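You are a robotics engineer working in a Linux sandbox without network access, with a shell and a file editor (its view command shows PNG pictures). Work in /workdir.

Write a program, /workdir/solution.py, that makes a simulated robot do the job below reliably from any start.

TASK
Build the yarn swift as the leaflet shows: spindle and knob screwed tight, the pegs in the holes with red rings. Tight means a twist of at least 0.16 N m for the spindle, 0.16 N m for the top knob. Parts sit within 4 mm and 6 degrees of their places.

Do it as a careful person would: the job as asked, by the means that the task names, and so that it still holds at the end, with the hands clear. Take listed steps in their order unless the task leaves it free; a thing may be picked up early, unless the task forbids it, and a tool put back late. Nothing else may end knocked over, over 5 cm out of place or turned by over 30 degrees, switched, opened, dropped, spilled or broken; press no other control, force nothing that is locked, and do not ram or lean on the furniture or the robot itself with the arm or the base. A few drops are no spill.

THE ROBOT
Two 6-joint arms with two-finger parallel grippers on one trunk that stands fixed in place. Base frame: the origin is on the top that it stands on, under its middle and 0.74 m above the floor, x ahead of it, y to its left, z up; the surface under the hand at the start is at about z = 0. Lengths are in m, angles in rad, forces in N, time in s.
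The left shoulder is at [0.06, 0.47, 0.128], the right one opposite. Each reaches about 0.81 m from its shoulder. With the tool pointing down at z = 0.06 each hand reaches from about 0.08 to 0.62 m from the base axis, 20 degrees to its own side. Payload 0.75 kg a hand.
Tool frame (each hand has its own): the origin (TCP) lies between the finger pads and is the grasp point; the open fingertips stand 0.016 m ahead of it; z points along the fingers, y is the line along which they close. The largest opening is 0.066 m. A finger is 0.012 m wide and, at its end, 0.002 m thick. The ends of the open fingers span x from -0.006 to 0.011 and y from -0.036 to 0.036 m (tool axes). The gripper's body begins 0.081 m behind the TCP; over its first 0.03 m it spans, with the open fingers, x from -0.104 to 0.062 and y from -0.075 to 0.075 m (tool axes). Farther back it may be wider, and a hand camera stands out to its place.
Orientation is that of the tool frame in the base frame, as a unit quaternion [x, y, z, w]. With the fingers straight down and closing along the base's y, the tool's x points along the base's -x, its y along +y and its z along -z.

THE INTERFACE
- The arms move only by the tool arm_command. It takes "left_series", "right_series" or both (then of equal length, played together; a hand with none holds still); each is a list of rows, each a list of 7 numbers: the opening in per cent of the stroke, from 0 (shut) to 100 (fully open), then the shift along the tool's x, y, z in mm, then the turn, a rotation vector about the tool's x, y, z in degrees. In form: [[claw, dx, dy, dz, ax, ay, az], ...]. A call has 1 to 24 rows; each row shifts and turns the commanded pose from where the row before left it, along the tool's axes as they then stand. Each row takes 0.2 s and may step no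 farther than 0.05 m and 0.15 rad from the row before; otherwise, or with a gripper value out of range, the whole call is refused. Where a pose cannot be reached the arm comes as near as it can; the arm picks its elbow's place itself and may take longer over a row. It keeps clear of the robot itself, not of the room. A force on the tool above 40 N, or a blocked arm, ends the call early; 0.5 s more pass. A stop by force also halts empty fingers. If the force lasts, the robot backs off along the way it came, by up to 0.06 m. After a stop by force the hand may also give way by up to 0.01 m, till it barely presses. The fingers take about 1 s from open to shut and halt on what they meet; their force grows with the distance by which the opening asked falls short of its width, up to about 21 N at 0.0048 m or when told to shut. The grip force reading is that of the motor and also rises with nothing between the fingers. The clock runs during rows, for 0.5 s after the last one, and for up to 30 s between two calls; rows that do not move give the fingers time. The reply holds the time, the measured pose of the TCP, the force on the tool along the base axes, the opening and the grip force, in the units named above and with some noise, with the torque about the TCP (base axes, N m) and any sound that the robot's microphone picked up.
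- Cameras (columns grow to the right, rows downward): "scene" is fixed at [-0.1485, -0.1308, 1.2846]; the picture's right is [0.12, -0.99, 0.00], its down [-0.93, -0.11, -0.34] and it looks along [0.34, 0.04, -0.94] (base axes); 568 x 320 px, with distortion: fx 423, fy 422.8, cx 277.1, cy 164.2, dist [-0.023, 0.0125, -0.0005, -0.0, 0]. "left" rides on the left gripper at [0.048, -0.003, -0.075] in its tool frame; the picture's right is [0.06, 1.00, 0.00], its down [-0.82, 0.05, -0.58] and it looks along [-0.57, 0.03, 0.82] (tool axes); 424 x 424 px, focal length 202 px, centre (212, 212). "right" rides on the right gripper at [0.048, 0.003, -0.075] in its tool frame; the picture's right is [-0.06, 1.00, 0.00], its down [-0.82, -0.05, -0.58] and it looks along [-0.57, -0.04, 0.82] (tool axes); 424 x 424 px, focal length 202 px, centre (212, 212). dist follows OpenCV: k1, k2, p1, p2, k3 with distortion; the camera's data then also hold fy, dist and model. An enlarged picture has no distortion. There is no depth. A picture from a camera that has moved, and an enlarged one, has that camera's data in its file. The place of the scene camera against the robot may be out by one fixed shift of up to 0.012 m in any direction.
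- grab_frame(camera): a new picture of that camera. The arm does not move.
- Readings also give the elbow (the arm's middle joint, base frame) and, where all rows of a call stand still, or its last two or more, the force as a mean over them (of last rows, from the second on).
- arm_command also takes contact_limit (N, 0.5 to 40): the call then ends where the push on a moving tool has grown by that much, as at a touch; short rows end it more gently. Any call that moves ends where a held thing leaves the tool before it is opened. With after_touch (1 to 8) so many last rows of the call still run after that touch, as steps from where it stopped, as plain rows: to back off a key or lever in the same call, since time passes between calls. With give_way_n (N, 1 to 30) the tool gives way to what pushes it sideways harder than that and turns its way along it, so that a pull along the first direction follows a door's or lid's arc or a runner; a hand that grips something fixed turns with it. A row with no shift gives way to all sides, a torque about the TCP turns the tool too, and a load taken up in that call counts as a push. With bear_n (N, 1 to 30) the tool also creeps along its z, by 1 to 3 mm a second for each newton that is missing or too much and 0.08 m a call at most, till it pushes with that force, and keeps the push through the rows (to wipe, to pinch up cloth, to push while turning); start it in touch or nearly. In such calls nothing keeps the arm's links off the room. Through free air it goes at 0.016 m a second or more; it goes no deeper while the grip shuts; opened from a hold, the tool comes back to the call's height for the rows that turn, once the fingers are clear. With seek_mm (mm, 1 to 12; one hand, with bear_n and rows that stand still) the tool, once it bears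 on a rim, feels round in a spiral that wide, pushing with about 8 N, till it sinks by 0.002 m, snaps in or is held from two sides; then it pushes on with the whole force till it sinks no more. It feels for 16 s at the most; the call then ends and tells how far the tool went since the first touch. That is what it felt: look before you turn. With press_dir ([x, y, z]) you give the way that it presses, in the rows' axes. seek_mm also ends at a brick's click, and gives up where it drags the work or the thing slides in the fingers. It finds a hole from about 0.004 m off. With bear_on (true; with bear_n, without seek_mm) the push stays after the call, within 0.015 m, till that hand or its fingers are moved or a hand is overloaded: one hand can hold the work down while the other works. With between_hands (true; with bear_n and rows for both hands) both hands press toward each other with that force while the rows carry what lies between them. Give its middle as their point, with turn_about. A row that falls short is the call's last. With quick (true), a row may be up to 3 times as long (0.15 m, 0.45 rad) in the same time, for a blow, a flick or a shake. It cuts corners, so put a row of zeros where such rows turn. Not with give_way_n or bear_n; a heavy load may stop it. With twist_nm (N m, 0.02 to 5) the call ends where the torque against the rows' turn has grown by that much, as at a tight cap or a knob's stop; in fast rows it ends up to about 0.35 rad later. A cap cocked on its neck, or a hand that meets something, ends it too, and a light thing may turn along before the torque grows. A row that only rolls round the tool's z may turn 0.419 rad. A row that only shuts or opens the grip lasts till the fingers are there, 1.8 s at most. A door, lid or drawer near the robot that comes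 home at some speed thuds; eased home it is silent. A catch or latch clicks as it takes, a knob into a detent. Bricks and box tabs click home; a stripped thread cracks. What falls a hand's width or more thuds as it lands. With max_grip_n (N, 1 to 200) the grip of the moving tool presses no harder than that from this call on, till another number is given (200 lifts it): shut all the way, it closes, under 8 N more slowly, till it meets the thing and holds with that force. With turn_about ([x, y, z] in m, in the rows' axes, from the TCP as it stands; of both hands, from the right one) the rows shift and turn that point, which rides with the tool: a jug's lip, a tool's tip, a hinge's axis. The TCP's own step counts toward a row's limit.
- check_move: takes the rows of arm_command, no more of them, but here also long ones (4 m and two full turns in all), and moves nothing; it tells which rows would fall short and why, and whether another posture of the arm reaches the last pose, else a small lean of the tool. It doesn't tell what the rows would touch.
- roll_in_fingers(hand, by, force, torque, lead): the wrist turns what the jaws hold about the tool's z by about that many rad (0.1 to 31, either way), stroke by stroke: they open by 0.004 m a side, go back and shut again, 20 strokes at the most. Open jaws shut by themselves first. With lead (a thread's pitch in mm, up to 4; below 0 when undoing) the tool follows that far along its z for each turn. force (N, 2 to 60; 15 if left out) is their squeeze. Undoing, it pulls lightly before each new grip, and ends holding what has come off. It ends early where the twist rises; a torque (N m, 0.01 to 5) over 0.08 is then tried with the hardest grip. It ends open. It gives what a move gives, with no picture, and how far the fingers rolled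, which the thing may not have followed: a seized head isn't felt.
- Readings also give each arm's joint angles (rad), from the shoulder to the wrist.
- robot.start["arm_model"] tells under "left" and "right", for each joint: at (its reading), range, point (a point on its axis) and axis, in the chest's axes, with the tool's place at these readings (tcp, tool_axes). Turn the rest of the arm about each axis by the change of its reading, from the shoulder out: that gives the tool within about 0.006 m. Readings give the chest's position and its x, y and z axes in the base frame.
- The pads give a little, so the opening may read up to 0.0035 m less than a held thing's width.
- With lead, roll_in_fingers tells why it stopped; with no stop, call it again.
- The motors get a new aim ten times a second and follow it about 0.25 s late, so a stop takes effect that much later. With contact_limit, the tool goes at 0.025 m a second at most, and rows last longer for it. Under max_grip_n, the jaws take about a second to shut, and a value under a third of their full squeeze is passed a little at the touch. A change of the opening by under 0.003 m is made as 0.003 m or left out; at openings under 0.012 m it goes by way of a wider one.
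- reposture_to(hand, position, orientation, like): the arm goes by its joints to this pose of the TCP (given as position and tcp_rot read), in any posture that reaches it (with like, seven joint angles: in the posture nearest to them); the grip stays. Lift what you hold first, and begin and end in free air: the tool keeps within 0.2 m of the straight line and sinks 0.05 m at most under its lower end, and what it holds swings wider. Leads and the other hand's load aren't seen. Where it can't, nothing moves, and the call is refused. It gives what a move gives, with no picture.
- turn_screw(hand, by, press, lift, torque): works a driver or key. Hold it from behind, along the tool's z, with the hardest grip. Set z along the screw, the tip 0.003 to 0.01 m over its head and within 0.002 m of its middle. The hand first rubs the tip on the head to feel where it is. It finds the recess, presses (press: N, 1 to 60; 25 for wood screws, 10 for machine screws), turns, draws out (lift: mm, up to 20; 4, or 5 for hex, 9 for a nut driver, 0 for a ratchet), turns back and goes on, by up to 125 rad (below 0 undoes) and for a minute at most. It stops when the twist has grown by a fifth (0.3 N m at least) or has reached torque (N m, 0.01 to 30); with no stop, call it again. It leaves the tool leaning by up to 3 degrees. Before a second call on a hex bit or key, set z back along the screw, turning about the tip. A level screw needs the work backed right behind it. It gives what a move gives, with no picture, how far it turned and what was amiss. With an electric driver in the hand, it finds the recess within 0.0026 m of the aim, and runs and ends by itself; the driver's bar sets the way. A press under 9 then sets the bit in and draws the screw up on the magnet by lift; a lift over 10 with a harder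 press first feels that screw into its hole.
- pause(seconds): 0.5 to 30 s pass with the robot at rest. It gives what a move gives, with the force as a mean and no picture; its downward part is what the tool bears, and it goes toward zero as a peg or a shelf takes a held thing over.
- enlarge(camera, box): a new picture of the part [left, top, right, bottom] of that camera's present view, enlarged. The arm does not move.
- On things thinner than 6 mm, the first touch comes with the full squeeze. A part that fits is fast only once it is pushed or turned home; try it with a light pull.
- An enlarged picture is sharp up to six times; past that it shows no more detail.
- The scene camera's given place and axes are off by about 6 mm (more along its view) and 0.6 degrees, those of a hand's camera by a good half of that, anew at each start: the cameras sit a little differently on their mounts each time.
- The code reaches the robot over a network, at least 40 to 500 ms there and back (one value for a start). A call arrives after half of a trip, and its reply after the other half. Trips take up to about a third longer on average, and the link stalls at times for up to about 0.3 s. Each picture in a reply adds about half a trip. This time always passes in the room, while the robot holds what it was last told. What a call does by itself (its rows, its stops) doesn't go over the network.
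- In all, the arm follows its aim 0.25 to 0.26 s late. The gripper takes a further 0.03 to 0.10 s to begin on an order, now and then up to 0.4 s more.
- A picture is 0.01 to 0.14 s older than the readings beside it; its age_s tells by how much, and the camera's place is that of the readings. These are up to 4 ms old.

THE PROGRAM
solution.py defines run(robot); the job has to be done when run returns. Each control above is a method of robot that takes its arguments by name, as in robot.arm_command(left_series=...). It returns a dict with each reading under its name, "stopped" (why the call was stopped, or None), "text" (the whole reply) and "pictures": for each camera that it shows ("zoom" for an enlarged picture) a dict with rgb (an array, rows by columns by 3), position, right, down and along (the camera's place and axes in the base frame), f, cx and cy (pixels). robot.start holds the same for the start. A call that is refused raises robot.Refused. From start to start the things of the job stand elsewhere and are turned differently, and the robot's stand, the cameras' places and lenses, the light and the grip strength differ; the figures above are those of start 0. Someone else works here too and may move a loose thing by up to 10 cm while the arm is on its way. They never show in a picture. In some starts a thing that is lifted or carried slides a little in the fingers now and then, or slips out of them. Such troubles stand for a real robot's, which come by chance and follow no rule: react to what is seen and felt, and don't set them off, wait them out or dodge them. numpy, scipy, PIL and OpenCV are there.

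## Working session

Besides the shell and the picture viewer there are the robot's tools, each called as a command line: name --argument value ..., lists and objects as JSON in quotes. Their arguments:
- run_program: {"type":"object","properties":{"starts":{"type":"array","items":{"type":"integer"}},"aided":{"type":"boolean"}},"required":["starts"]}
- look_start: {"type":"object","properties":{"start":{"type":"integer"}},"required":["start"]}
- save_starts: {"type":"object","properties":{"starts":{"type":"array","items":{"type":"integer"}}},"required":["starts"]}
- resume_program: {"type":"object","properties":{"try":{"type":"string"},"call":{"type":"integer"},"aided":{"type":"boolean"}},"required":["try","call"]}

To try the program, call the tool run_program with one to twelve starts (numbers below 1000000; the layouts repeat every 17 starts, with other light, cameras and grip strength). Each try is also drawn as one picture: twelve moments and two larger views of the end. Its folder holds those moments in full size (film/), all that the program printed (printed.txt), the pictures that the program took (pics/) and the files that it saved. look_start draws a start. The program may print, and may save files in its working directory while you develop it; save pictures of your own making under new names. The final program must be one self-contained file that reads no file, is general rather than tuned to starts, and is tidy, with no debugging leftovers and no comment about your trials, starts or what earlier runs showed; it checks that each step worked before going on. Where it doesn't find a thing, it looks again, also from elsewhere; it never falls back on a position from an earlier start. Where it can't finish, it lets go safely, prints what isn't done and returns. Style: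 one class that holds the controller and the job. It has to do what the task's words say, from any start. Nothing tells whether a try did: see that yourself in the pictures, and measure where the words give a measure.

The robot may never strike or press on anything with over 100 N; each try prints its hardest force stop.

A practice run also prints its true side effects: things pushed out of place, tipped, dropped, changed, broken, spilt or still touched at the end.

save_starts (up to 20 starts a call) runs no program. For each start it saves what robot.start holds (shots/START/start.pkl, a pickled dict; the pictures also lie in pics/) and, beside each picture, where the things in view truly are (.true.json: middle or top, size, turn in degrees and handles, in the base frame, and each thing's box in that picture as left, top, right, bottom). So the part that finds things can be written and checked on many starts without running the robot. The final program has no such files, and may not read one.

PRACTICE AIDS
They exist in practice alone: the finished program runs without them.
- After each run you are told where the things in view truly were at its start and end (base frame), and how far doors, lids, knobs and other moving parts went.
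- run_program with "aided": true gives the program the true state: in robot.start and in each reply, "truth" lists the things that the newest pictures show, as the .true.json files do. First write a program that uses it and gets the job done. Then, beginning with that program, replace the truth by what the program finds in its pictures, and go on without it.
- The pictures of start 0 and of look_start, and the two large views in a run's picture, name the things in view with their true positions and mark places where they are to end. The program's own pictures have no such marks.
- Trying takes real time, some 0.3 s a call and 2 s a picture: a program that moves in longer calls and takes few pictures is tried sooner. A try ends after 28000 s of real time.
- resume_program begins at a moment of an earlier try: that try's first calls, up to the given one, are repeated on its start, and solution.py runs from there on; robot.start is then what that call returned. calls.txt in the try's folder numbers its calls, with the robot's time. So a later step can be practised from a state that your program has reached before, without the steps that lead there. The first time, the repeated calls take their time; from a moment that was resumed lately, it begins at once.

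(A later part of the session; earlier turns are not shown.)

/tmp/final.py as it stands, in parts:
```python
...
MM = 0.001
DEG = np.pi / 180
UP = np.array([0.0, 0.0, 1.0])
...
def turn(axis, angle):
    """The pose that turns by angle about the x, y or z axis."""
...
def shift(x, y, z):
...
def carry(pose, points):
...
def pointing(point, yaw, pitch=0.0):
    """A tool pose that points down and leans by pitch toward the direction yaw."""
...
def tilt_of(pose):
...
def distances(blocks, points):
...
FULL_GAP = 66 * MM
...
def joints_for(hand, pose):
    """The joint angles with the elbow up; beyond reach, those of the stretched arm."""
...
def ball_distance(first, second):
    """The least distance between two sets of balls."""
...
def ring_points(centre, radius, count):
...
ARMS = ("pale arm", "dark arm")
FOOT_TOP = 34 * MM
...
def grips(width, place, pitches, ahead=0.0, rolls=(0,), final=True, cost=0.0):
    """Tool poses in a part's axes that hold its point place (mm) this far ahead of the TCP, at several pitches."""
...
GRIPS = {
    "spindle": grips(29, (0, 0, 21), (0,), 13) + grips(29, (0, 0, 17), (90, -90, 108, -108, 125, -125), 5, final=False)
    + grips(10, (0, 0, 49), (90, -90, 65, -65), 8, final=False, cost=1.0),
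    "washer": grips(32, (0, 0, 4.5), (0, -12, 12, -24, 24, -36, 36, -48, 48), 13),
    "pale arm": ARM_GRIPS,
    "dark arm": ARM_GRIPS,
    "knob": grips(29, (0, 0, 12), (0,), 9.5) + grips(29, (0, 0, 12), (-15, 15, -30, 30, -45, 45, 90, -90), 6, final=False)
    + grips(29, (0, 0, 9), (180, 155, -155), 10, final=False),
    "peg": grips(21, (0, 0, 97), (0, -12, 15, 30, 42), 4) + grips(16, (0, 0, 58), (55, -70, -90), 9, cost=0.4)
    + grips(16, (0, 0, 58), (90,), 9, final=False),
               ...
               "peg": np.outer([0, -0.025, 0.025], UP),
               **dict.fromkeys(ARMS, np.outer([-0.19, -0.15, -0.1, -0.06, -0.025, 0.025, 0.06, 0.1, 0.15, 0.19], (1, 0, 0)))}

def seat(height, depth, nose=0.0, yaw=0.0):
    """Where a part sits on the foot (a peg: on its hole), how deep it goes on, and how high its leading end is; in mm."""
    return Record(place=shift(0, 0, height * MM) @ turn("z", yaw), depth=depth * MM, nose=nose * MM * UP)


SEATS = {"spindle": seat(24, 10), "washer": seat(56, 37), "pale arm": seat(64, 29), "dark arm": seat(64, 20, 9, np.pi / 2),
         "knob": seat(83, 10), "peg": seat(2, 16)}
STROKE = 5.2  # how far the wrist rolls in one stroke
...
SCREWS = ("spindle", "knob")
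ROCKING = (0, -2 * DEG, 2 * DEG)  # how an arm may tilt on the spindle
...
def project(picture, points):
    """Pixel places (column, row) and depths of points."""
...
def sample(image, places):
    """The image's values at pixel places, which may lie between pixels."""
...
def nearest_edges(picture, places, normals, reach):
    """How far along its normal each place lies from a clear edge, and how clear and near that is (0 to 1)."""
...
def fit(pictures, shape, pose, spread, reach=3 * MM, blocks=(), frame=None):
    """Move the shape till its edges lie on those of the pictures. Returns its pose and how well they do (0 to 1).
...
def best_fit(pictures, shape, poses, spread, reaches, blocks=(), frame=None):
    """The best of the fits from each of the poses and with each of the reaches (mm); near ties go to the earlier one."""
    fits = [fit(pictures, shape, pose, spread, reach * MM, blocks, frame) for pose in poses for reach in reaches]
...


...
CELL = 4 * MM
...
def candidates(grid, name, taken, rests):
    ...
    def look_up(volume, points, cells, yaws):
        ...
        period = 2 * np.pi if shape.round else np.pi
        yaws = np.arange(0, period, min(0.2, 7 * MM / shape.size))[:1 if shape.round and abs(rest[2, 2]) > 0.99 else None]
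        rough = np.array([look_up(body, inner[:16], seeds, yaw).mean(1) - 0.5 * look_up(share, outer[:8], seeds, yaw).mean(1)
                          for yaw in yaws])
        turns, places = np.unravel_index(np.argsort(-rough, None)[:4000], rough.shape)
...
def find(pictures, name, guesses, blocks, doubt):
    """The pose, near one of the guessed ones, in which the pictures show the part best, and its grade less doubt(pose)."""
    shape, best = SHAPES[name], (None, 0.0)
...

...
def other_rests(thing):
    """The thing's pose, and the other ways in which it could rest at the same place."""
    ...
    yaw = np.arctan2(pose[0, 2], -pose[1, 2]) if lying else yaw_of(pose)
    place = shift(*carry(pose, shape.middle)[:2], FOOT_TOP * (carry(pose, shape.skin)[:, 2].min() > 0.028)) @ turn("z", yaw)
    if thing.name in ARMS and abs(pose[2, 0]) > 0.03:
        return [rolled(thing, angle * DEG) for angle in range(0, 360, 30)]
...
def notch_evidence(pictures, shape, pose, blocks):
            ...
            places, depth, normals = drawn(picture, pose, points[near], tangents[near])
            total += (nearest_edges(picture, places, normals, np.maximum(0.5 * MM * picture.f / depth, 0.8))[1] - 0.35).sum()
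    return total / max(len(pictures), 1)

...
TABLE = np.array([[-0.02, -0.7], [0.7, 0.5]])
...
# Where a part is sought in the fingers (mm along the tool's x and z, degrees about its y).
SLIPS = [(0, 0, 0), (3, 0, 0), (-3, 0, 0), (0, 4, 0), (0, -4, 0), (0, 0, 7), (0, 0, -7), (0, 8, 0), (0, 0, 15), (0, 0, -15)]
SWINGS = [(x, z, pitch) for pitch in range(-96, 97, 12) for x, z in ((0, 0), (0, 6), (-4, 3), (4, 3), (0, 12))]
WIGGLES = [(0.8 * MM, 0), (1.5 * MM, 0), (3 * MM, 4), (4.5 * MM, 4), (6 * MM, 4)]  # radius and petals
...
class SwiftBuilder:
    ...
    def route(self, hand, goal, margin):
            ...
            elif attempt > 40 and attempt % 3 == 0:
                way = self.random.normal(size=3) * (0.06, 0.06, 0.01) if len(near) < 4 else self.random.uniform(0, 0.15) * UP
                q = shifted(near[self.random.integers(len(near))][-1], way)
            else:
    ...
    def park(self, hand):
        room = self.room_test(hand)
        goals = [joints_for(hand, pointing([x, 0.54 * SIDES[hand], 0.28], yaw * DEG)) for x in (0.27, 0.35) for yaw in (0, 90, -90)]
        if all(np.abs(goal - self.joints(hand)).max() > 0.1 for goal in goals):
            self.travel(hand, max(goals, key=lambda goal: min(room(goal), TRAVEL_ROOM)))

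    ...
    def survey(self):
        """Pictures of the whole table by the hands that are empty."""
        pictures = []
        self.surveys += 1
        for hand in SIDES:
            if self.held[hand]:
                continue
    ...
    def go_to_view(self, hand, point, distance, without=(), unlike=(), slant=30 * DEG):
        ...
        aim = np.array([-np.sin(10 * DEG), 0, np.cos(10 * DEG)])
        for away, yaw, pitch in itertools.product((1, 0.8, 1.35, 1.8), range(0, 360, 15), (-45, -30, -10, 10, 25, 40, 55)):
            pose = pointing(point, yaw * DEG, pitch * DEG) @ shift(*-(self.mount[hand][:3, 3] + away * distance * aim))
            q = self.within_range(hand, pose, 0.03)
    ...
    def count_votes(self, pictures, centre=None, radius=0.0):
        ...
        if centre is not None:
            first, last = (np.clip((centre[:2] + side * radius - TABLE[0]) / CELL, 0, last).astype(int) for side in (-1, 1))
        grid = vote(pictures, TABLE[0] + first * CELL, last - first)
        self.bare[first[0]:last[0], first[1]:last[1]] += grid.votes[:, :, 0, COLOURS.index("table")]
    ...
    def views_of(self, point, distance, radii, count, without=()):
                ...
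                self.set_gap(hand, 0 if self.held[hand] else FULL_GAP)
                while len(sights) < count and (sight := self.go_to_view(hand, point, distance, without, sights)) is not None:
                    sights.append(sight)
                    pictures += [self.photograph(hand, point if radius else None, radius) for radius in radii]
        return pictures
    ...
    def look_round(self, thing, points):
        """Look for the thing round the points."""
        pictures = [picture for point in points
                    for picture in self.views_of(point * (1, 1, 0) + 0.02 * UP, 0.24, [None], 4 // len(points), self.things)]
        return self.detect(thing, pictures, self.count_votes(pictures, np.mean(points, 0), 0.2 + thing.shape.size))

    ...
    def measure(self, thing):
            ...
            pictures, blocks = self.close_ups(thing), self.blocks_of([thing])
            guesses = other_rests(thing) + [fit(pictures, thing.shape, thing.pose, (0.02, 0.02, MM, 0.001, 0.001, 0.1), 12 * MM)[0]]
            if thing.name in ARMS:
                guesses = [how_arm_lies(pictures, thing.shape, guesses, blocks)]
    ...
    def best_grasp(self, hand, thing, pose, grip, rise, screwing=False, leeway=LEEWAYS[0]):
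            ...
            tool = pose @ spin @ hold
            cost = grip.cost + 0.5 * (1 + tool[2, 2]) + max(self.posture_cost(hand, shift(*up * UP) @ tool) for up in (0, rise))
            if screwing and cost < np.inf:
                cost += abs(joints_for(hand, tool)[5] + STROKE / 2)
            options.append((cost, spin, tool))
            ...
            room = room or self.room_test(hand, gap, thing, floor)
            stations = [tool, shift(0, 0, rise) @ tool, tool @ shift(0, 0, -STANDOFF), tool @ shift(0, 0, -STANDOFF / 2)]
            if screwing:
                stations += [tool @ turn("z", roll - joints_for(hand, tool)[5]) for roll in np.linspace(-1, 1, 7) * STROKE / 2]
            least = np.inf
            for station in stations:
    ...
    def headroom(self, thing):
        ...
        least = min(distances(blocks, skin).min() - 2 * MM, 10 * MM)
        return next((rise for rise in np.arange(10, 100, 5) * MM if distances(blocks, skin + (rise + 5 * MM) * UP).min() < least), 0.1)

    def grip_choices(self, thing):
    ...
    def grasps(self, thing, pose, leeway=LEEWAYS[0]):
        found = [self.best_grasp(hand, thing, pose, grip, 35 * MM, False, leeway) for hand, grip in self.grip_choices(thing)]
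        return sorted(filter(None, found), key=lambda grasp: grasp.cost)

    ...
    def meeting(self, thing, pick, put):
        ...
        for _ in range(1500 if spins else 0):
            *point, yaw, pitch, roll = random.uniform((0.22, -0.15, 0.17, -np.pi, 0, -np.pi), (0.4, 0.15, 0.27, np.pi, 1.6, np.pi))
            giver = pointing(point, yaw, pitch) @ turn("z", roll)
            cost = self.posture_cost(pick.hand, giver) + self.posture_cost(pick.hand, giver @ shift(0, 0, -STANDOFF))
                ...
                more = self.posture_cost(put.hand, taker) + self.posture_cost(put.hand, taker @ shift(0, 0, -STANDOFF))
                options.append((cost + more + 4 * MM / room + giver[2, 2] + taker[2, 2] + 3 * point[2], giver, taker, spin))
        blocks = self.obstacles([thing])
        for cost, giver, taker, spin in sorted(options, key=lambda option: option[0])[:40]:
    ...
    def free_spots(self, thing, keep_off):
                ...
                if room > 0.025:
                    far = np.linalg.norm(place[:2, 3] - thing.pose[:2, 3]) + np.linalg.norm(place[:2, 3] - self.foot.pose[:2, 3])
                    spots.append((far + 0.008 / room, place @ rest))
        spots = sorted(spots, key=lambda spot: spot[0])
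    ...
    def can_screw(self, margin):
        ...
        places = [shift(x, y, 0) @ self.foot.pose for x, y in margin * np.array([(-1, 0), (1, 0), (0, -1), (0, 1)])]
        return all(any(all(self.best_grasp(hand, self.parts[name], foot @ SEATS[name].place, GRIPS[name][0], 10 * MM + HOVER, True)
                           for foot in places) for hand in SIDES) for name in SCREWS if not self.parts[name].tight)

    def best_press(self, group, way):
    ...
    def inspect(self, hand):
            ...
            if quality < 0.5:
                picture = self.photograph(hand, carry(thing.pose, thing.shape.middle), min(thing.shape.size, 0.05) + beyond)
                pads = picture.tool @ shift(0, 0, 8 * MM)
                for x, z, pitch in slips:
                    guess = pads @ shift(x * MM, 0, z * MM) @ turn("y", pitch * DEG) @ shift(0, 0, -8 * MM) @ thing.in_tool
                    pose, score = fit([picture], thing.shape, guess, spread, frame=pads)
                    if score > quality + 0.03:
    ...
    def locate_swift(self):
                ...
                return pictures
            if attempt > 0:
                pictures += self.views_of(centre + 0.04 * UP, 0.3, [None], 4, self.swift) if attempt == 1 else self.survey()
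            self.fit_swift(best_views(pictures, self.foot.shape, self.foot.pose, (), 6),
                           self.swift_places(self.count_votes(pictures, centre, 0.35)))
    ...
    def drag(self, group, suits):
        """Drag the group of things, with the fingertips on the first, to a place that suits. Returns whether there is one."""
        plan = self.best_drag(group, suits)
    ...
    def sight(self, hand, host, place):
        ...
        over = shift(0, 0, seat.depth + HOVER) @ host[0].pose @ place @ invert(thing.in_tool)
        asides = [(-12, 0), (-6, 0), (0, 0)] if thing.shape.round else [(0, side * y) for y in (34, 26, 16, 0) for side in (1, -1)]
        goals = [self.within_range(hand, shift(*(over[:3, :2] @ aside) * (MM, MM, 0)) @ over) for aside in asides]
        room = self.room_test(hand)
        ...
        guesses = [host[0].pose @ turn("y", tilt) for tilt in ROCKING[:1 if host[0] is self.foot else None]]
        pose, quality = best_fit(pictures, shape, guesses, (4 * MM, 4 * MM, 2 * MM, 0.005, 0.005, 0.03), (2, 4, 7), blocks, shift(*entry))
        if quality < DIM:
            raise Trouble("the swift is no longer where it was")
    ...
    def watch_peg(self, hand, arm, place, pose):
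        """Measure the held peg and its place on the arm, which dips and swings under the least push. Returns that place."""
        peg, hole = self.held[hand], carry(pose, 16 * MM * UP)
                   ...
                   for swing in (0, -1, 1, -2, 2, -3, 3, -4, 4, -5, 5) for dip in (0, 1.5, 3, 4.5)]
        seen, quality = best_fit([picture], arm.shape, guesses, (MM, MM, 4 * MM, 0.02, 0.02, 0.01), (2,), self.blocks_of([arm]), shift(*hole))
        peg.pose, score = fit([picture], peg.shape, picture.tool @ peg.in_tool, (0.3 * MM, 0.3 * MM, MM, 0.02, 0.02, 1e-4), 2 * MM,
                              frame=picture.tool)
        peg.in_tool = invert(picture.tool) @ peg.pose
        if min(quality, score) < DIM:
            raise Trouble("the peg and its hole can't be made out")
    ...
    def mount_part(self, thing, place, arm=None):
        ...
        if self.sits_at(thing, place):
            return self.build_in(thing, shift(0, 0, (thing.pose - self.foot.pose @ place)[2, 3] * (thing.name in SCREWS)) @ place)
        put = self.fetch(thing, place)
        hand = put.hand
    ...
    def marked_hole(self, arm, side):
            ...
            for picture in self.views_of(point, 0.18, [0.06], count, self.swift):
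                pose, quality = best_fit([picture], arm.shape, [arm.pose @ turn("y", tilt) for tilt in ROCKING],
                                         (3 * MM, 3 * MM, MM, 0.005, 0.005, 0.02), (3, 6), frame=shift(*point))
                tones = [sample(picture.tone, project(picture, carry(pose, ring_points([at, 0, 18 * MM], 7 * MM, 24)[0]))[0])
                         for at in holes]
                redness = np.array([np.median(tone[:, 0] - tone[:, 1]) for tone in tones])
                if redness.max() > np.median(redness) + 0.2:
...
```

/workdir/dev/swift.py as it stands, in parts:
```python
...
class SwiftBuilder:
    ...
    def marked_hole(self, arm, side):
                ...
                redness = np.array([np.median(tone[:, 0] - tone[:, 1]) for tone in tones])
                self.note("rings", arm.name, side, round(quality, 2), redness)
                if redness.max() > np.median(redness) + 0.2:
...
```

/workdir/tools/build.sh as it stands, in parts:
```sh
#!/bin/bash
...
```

```bash
cd /workdir && cat > /tmp/e.py <<'E'
from tools.ed import *
B='b_shapes'
sub(B,'''    "knob": grips(29, (0, 0, 12), (0,), 9.5) + grips(29, (0, 0, 12), (-15, 15, -30, 30, -45, 45, 90, -90), 6, final=False)
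''','''    "knob": grips(29, (0, 0, 12), (0,), 9.5)
    + grips(29, (0, 0, 12), (-15, 15, -30, 30, -45, 45, 90, -90), 6, final=False)
''')
sub(B,'''               **dict.fromkeys(ARMS, np.outer([-0.19, -0.15, -0.1, -0.06, -0.025, 0.025, 0.06, 0.1, 0.15, 0.19], (1, 0, 0)))}''',
'''               **dict.fromkeys(ARMS, np.outer([-190, -150, -100, -60, -25, 25, 60, 100, 150, 190], (MM, 0, 0)))}''')
sub(B,'''    """Where a part sits on the foot (a peg: on its hole), how deep it goes on, and how high its leading end is; in mm."""''',
'''    """Where a part sits on the foot (a peg: on its hole), how deep it goes on and how high its nose is; in mm."""''')
sub(B,'''SEATS = {"spindle": seat(24, 10), "washer": seat(56, 37), "pale arm": seat(64, 29), "dark arm": seat(64, 20, 9, np.pi / 2),
         "knob": seat(83, 10), "peg": seat(2, 16)}''','''SEATS = {"spindle": seat(24, 10), "washer": seat(56, 37), "pale arm": seat(64, 29),
         "dark arm": seat(64, 20, 9, np.pi / 2), "knob": seat(83, 10), "peg": seat(2, 16)}''')
sub('c_x','''    """The best of the fits from each of the poses and with each of the reaches (mm); near ties go to the earlier one."""''',
'''    """The best of the fits from each of the poses, with each of the reaches (mm); near ties go to the earlier one."""''')
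C='c_y'
sub(C,'''        yaws = np.arange(0, period, min(0.2, 7 * MM / shape.size))[:1 if shape.round and abs(rest[2, 2]) > 0.99 else None]
        rough = np.array([look_up(body, inner[:16], seeds, yaw).mean(1) - 0.5 * look_up(share, outer[:8], seeds, yaw).mean(1)
                          for yaw in yaws])''','''        upright = shape.round and abs(rest[2, 2]) > 0.99
        yaws = np.zeros(1) if upright else np.arange(0, period, min(0.2, 7 * MM / shape.size))
        rough = np.array([look_up(body, inner[:16], seeds, yaw).mean(1)
                          - 0.5 * look_up(share, outer[:8], seeds, yaw).mean(1) for yaw in yaws])''')
sub(C,'''    """The pose, near one of the guessed ones, in which the pictures show the part best, and its grade less doubt(pose)."""''',
'''    """The pose, near one of the guesses, in which the pictures show the part best, and its grade less doubt(pose)."""''')
sub(C,'''    place = shift(*carry(pose, shape.middle)[:2], FOOT_TOP * (carry(pose, shape.skin)[:, 2].min() > 0.028)) @ turn("z", yaw)
''','''    floor = FOOT_TOP if carry(pose, shape.skin)[:, 2].min() > 0.028 else 0
    place = shift(*carry(pose, shape.middle)[:2], floor) @ turn("z", yaw)
''')
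sub(C,'''            total += (nearest_edges(picture, places, normals, np.maximum(0.5 * MM * picture.f / depth, 0.8))[1] - 0.35).sum()
''','''            reach = np.maximum(0.5 * MM * picture.f / depth, 0.8)
            total += (nearest_edges(picture, places, normals, reach)[1] - 0.35).sum()
''')
D='d_motion'
sub(D,'''SLIPS = [(0, 0, 0), (3, 0, 0), (-3, 0, 0), (0, 4, 0), (0, -4, 0), (0, 0, 7), (0, 0, -7), (0, 8, 0), (0, 0, 15), (0, 0, -15)]''',
'''SLIPS = [(0, 0, 0), (3, 0, 0), (-3, 0, 0), (0, 4, 0), (0, -4, 0), (0, 0, 7), (0, 0, -7), (0, 8, 0),
         (0, 0, 15), (0, 0, -15)]''')
sub(D,'''                way = self.random.normal(size=3) * (0.06, 0.06, 0.01) if len(near) < 4 else self.random.uniform(0, 0.15) * UP
''','''                hemmed_in = len(near) < 4
                way = self.random.normal(size=3) * (0.06, 0.06, 0.01) if hemmed_in else self.random.uniform(0, 0.15) * UP
'''.replace('''                way = self.random.normal(size=3) * (0.06, 0.06, 0.01) if hemmed_in else self.random.uniform(0, 0.15) * UP
''','''                way = self.random.normal(0, (0.06, 0.06, 0.01)) if hemmed_in else self.random.uniform(0, 0.15) * UP
'''))
sub(D,'''        goals = [joints_for(hand, pointing([x, 0.54 * SIDES[hand], 0.28], yaw * DEG)) for x in (0.27, 0.35) for yaw in (0, 90, -90)]
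''','''        goals = [joints_for(hand, pointing([x, 0.54 * SIDES[hand], 0.28], yaw * DEG))
                 for x in (0.27, 0.35) for yaw in (0, 90, -90)]
''')
sub(D,'''        for away, yaw, pitch in itertools.product((1, 0.8, 1.35, 1.8), range(0, 360, 15), (-45, -30, -10, 10, 25, 40, 55)):
''','''        pitches = (-45, -30, -10, 10, 25, 40, 55)
        for away, yaw, pitch in itertools.product((1, 0.8, 1.35, 1.8), range(0, 360, 15), pitches):
''')
F='e_find'
sub(F,'''            first, last = (np.clip((centre[:2] + side * radius - TABLE[0]) / CELL, 0, last).astype(int) for side in (-1, 1))
''','''            first, last = np.clip((centre[:2] + [[-radius], [radius]] - TABLE[0]) / CELL, 0, last).astype(int)
''')
sub(F,'''                while len(sights) < count and (sight := self.go_to_view(hand, point, distance, without, sights)) is not None:
                    sights.append(sight)
''','''                while len(sights) < count:
                    sight = self.go_to_view(hand, point, distance, without, sights)
                    if sight is None:
                        break
                    sights.append(sight)
''')
sub(F,'''        pictures = [picture for point in points
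                    for picture in self.views_of(point * (1, 1, 0) + 0.02 * UP, 0.24, [None], 4 // len(points), self.things)]
''','''        pictures = []
        for point in points:
            pictures += self.views_of(point * (1, 1, 0) + 0.02 * UP, 0.24, [None], 4 // len(points), self.things)
''')
sub(F,'''            guesses = other_rests(thing) + [fit(pictures, thing.shape, thing.pose, (0.02, 0.02, MM, 0.001, 0.001, 0.1), 12 * MM)[0]]
''','''            nearby = fit(pictures, thing.shape, thing.pose, (0.02, 0.02, MM, 0.001, 0.001, 0.1), 12 * MM)[0]
            guesses = other_rests(thing) + [nearby]
''')
P='f_plan'
sub(P,'''            cost = grip.cost + 0.5 * (1 + tool[2, 2]) + max(self.posture_cost(hand, shift(*up * UP) @ tool) for up in (0, rise))
''','''            cost = grip.cost + 0.5 * (1 + tool[2, 2])
            cost += max(self.posture_cost(hand, shift(0, 0, up) @ tool) for up in (0, rise))
''')
sub(P,'''            stations = [tool, shift(0, 0, rise) @ tool, tool @ shift(0, 0, -STANDOFF), tool @ shift(0, 0, -STANDOFF / 2)]
            if screwing:
                stations += [tool @ turn("z", roll - joints_for(hand, tool)[5]) for roll in np.linspace(-1, 1, 7) * STROKE / 2]
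''','''            stations = [tool, shift(0, 0, rise) @ tool, *(tool @ shift(0, 0, -STANDOFF / part) for part in (1, 2))]
            if screwing:
                rolls = np.linspace(-1, 1, 7) * STROKE / 2 - joints_for(hand, tool)[5]
                stations += [tool @ turn("z", roll) for roll in rolls]
''')
sub(P,'''        return next((rise for rise in np.arange(10, 100, 5) * MM if distances(blocks, skin + (rise + 5 * MM) * UP).min() < least), 0.1)
''','''        rises = np.arange(10, 100, 5) * MM
        return next((rise for rise in rises if distances(blocks, skin + (rise + 5 * MM) * UP).min() < least), 0.1)
''')
sub(P,'''        found = [self.best_grasp(hand, thing, pose, grip, 35 * MM, False, leeway) for hand, grip in self.grip_choices(thing)]
''','''        found = [self.best_grasp(hand, thing, pose, grip, 35 * MM, leeway=leeway)
                 for hand, grip in self.grip_choices(thing)]
''')
sub(P,'''            *point, yaw, pitch, roll = random.uniform((0.22, -0.15, 0.17, -np.pi, 0, -np.pi), (0.4, 0.15, 0.27, np.pi, 1.6, np.pi))
''','''            point = random.uniform((0.22, -0.15, 0.17), (0.4, 0.15, 0.27))
            yaw, pitch, roll = random.uniform((-np.pi, 0, -np.pi), (np.pi, 1.6, np.pi))
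''')
sub(P,'''                options.append((cost + more + 4 * MM / room + giver[2, 2] + taker[2, 2] + 3 * point[2], giver, taker, spin))
''','''                more += 4 * MM / room + giver[2, 2] + taker[2, 2] + 3 * point[2]
                options.append((cost + more, giver, taker, spin))
''')
sub(P,'''            if cost < np.inf and min(self.room_test(hand, FULL_GAP, thing)(q) for hand, q in arms) > 0.025 \\
                    and min(ball_distance(first, second), distances(blocks, skin).min(), skin[:, 2].min() - 0.03) > 0.025:
''','''            rooms = [ball_distance(first, second), distances(blocks, skin).min(), skin[:, 2].min() - 0.03]
            rooms += [self.room_test(hand, FULL_GAP, thing)(q) for hand, q in arms]
            if cost < np.inf and min(rooms) > 0.025:
''')
sub(P,'''                    far = np.linalg.norm(place[:2, 3] - thing.pose[:2, 3]) + np.linalg.norm(place[:2, 3] - self.foot.pose[:2, 3])
''','''                    far = sum(np.linalg.norm(place[:2, 3] - other.pose[:2, 3]) for other in (thing, self.foot))
''')
sub(P,'''        return all(any(all(self.best_grasp(hand, self.parts[name], foot @ SEATS[name].place, GRIPS[name][0], 10 * MM + HOVER, True)
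                           for foot in places) for hand in SIDES) for name in SCREWS if not self.parts[name].tight)
''','''
        def turns(hand, name):
            poses = [foot @ SEATS[name].place for foot in places]
            rise = SEATS[name].depth + HOVER
            return all(self.best_grasp(hand, self.parts[name], pose, GRIPS[name][0], rise, True) for pose in poses)

        return all(any(turns(hand, name) for hand in SIDES) for name in SCREWS if not self.parts[name].tight)
''')
G='g_handle'
sub(G,'''                picture = self.photograph(hand, carry(thing.pose, thing.shape.middle), min(thing.shape.size, 0.05) + beyond)
''','''                radius = min(thing.shape.size, 0.05) + beyond
                picture = self.photograph(hand, carry(thing.pose, thing.shape.middle), radius)
''')
sub(G,'''                    guess = pads @ shift(x * MM, 0, z * MM) @ turn("y", pitch * DEG) @ shift(0, 0, -8 * MM) @ thing.in_tool
''','''                    slipped = pads @ shift(x * MM, 0, z * MM) @ turn("y", pitch * DEG)
                    guess = slipped @ shift(0, 0, -8 * MM) @ thing.in_tool
''')
H='h_job'
sub(H,'''            if attempt > 0:
                pictures += self.views_of(centre + 0.04 * UP, 0.3, [None], 4, self.swift) if attempt == 1 else self.survey()
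''','''            if attempt == 1:
                pictures += self.views_of(centre + 0.04 * UP, 0.3, [None], 4, self.swift)
            elif attempt > 1:
                pictures += self.survey()
''')
sub(H,'''        """Drag the group of things, with the fingertips on the first, to a place that suits. Returns whether there is one."""''',
'''        """Drag the group of things, fingertips on the first, to a place that suits. Returns whether there is one."""''')
sub(H,'''        asides = [(-12, 0), (-6, 0), (0, 0)] if thing.shape.round else [(0, side * y) for y in (34, 26, 16, 0) for side in (1, -1)]
''','''        asides = [(-12, 0), (-6, 0), (0, 0)] if thing.shape.round else [(0, y) for y in (34, -34, 26, -26, 16, -16, 0)]
''')
sub(H,'''        pose, quality = best_fit(pictures, shape, guesses, (4 * MM, 4 * MM, 2 * MM, 0.005, 0.005, 0.03), (2, 4, 7), blocks, shift(*entry))
''','''        spread = (4 * MM, 4 * MM, 2 * MM, 0.005, 0.005, 0.03)
        pose, quality = best_fit(pictures, shape, guesses, spread, (2, 4, 7), blocks, shift(*entry))
''')
sub(H,'''        """Measure the held peg and its place on the arm, which dips and swings under the least push. Returns that place."""''',
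'''        """Measure the held peg and its place on the arm, which dips and swings at a touch. Returns that place."""''')
sub(H,'''        seen, quality = best_fit([picture], arm.shape, guesses, (MM, MM, 4 * MM, 0.02, 0.02, 0.01), (2,), self.blocks_of([arm]), shift(*hole))
        peg.pose, score = fit([picture], peg.shape, picture.tool @ peg.in_tool, (0.3 * MM, 0.3 * MM, MM, 0.02, 0.02, 1e-4), 2 * MM,
                              frame=picture.tool)
''','''        seen, quality = best_fit([picture], arm.shape, guesses, (MM, MM, 4 * MM, 0.02, 0.02, 0.01), (2,),
                                 self.blocks_of([arm]), shift(*hole))
        peg.pose, score = fit([picture], peg.shape, picture.tool @ peg.in_tool,
                              (0.3 * MM, 0.3 * MM, MM, 0.02, 0.02, 1e-4), 2 * MM, frame=picture.tool)
''')
sub(H,'''        return np.linalg.norm(miss()[:2]) < 3 * MM and abs(miss()[2]) < 3 * MM + 4 * MM * (thing.name in SCREWS) \\
            and tilt_of(thing.pose) < 6 * DEG and (thing.shape.round or abs((self.foot.pose @ place)[:3, 0] @ thing.pose[:3, 1]) < 0.1)
''','''        near = np.linalg.norm(miss()[:2]) < 3 * MM and abs(miss()[2]) < (7 if thing.name in SCREWS else 3) * MM
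        lined_up = thing.shape.round or abs((self.foot.pose @ place)[:3, 0] @ thing.pose[:3, 1]) < 0.1
        return near and lined_up and tilt_of(thing.pose) < 6 * DEG
''')
sub(H,'''            return self.build_in(thing, shift(0, 0, (thing.pose - self.foot.pose @ place)[2, 3] * (thing.name in SCREWS)) @ place)
''','''            high = (thing.pose - self.foot.pose @ place)[2, 3] if thing.name in SCREWS else 0
            self.build_in(thing, shift(0, 0, high) @ place)
            return
''')
sub(H,'''                pose, quality = best_fit([picture], arm.shape, [arm.pose @ turn("y", tilt) for tilt in ROCKING],
                                         (3 * MM, 3 * MM, MM, 0.005, 0.005, 0.02), (3, 6), frame=shift(*point))
                tones = [sample(picture.tone, project(picture, carry(pose, ring_points([at, 0, 18 * MM], 7 * MM, 24)[0]))[0])
                         for at in holes]
''','''                pose, _ = best_fit([picture], arm.shape, [arm.pose @ turn("y", tilt) for tilt in ROCKING],
                                   (3 * MM, 3 * MM, MM, 0.005, 0.005, 0.02), (3, 6), frame=shift(*point))
                rings = [carry(pose, ring_points([at, 0, 18 * MM], 7 * MM, 24)[0]) for at in holes]
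                tones = [sample(picture.tone, project(picture, ring)[0]) for ring in rings]
''')
sub(H,'''self.note("rings", arm.name, side, round(quality, 2), redness)''','''self.note("rings", arm.name, side, round(_, 2), redness)''')
E
PYTHONPATH=. python3 /tmp/e.py && tools/build.sh && python3 tools/final.py /tmp/final.py; awk 'length>120 {print FNR": "$0}' /tmp/final.py; cat /tmp/t7.py | head -30
```

```text
2273 lines; over 120: 0 longest 120
unused arg plank eye
from dev.ds import *
import time
for st in map(int,sys.argv[1:]):
    b=builder(st); d=dataset(st); b.swift=[b.foot]; t0=time.time(); line=f'{st} L{st%17}'; TT=true_things(st,d['G'])[0]
    for n,_,pics in d['close']:
        if n in b.parts and b.known(b.parts[n]) and pics:
            t=b.parts[n]; P=[tone(p) for p in pics]
            for p in P: p.table=b.table[p.hand]
            log=[]; b.note=lambda *w:log.append(w)
            ok=b.detect(t,P,guesses=[how_arm_lies(P,t.shape,other_rests(t),b.blocks_of([t]))] if n in ARMS else other_rests(t),least=CLOSE_UP_GRADES.get(n,.45))
            if ok and n in SCREWS: t.pose=upright_spin(t.shape,right_way_up(P,t,b.blocks_of([t])))
            T=[u for u in TT if u.name==n][0]; line+=f' {n[:2]}{log[-1][2]}'
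            if abs(tilt_of(t.pose)/DEG-T.raw['tilt'])>5: line+=f'(tilt {tilt_of(t.pose)/DEG:.0f} vs {T.raw["tilt"]})'
    if not b.can_screw(4*MM):
        h,tool,way=b.best_drag(b.swift,lambda:b.can_screw(12*MM)); line+=f' DRAG {h} {way*1000}'; b.foot.pose=shift(*way)@b.foot.pose
    F=shift(*b.foot.pose[:3,3])
    for n in ('spindle','washer','pale arm','dark arm','knob'):
        t=b.parts[n]; t0=time.time()
        if n=='pale arm': yaw=b.cross_yaw(); F=F@turn('z',yaw); line+=f' | cross {log[-1][1][0]:.1f} {yaw/DEG:.0f} {time.time()-t0:.0f}s'; t0=time.time()
        seat=F@SEATS[n].place; picks=b.picks(t) if b.known(t) else []; puts=b.puts(t,seat); w=b.best_way(t,picks,puts)
        line+=f' | {n[:4]} '+(f'{fmt(w.pick)}>{fmt(w.put)}' if w else f'NONE {len(picks)},{len(puts)}')
        if picks: line+=f' o{(picks[0].gap-picks[0].grip.width)*1000:.0f}'*int(picks[0].gap-picks[0].grip.width<.015)
        b.carry_along=lambda t,w:None; b.put_down=lambda h,p:None
        try:
            if picks and puts and not w: b.relay(t,picks,puts); line+=f' via {log[-1][2:]}'
            if n=='washer' and st in (19,21):
                for a in (b.parts['dark arm'],b.parts['pale arm']): b.relay(a,b.picks(a),None,[block(a.pose,(-0.23,0.23),(-0.04,0.04),(-0.03,0.03))]); line+=f' aside {log[-1][2:]}'
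        except Trouble as e: line+=f' {e}'
        line+=f' {time.time()-t0:.0f}s'*(time.time()-t0>3); t.pose=seat
    print(line,flush=True)
```

```bash
cd /workdir && echo '{"recover":1,"troubles":12,"real":5000}' > dev/cfg.json && timeout 500 tools/py /tmp/t7.py 10 12 2 | cut -c1-420
```

```text
Traceback (most recent call last):
  File "/tmp/t7.py", line 4, in <module>
    b=builder(st); d=dataset(st); b.swift=[b.foot]; t0=time.time(); line=f'{st} L{st%17}'; TT=true_things(st,d['G'])[0]
  File "/workdir/dev/ds.py", line 23, in builder
    d=dataset(st); P=[tone(p) for p in d['P']]; b.offset=d['offset']; b.mount=d['mount']
  File "/workdir/dev/ds.py", line 7, in dataset
    d=pickle.load(open(sorted(glob.glob(f'/workdir/runs/*_start{start}/data.pkl'))[-1],'rb'))
                       ~~~~~~~~~~~~~~~~~~~~~~~~~~~~~~~~~~~~~~~~~~~~~~~~~~~~~~~~~~~^^^^
IndexError: list index out of range
```

```bash
cd /workdir && ls runs/*/data.pkl | sed 's/.*start//; s/.data.pkl//' | sort -n | uniq | tr '\n' ' '; timeout 500 tools/py /tmp/t7.py 27 19 | cut -c1-520
```

```text
0 18 19 21 22 24 26 27 28 30 31 32 33 27 L10 wa0.86 sp0.51 pa0.7 da0.74 kn0.7 DRAG right [39.89  3.    0.  ] | spin NONE 1,2 via (array([0.14, 0.21, 0.01]), 'left', 'left') 6s | wash l2:0.6>l2:0.7 | cross 3.2 40 14s | pale r0:0.4>r0:0.3 | dark r1:0.4>r1:0.6 | knob NONE 4,2 via (array([ 0.34, -0.28,  0.  ]), 'right', 'right') 3s
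19 L2 wa0.66 sp0.47 pa0.79 da0.77 kn0.71 | spin l4:0.5>r0:0.6 | wash NONE 0,13 aside (array([ 0.14, -0.3 ,  0.  ]), 'right', 'right') aside (array([0.18, 0.06, 0.  ]), 'left', 'left') 6s | cross 4.5 92 10s | pale l5:1.5>l5:0.9 | dark r1:0.4>r1:0.5 | knob r0:0.4>r0:0.8
```

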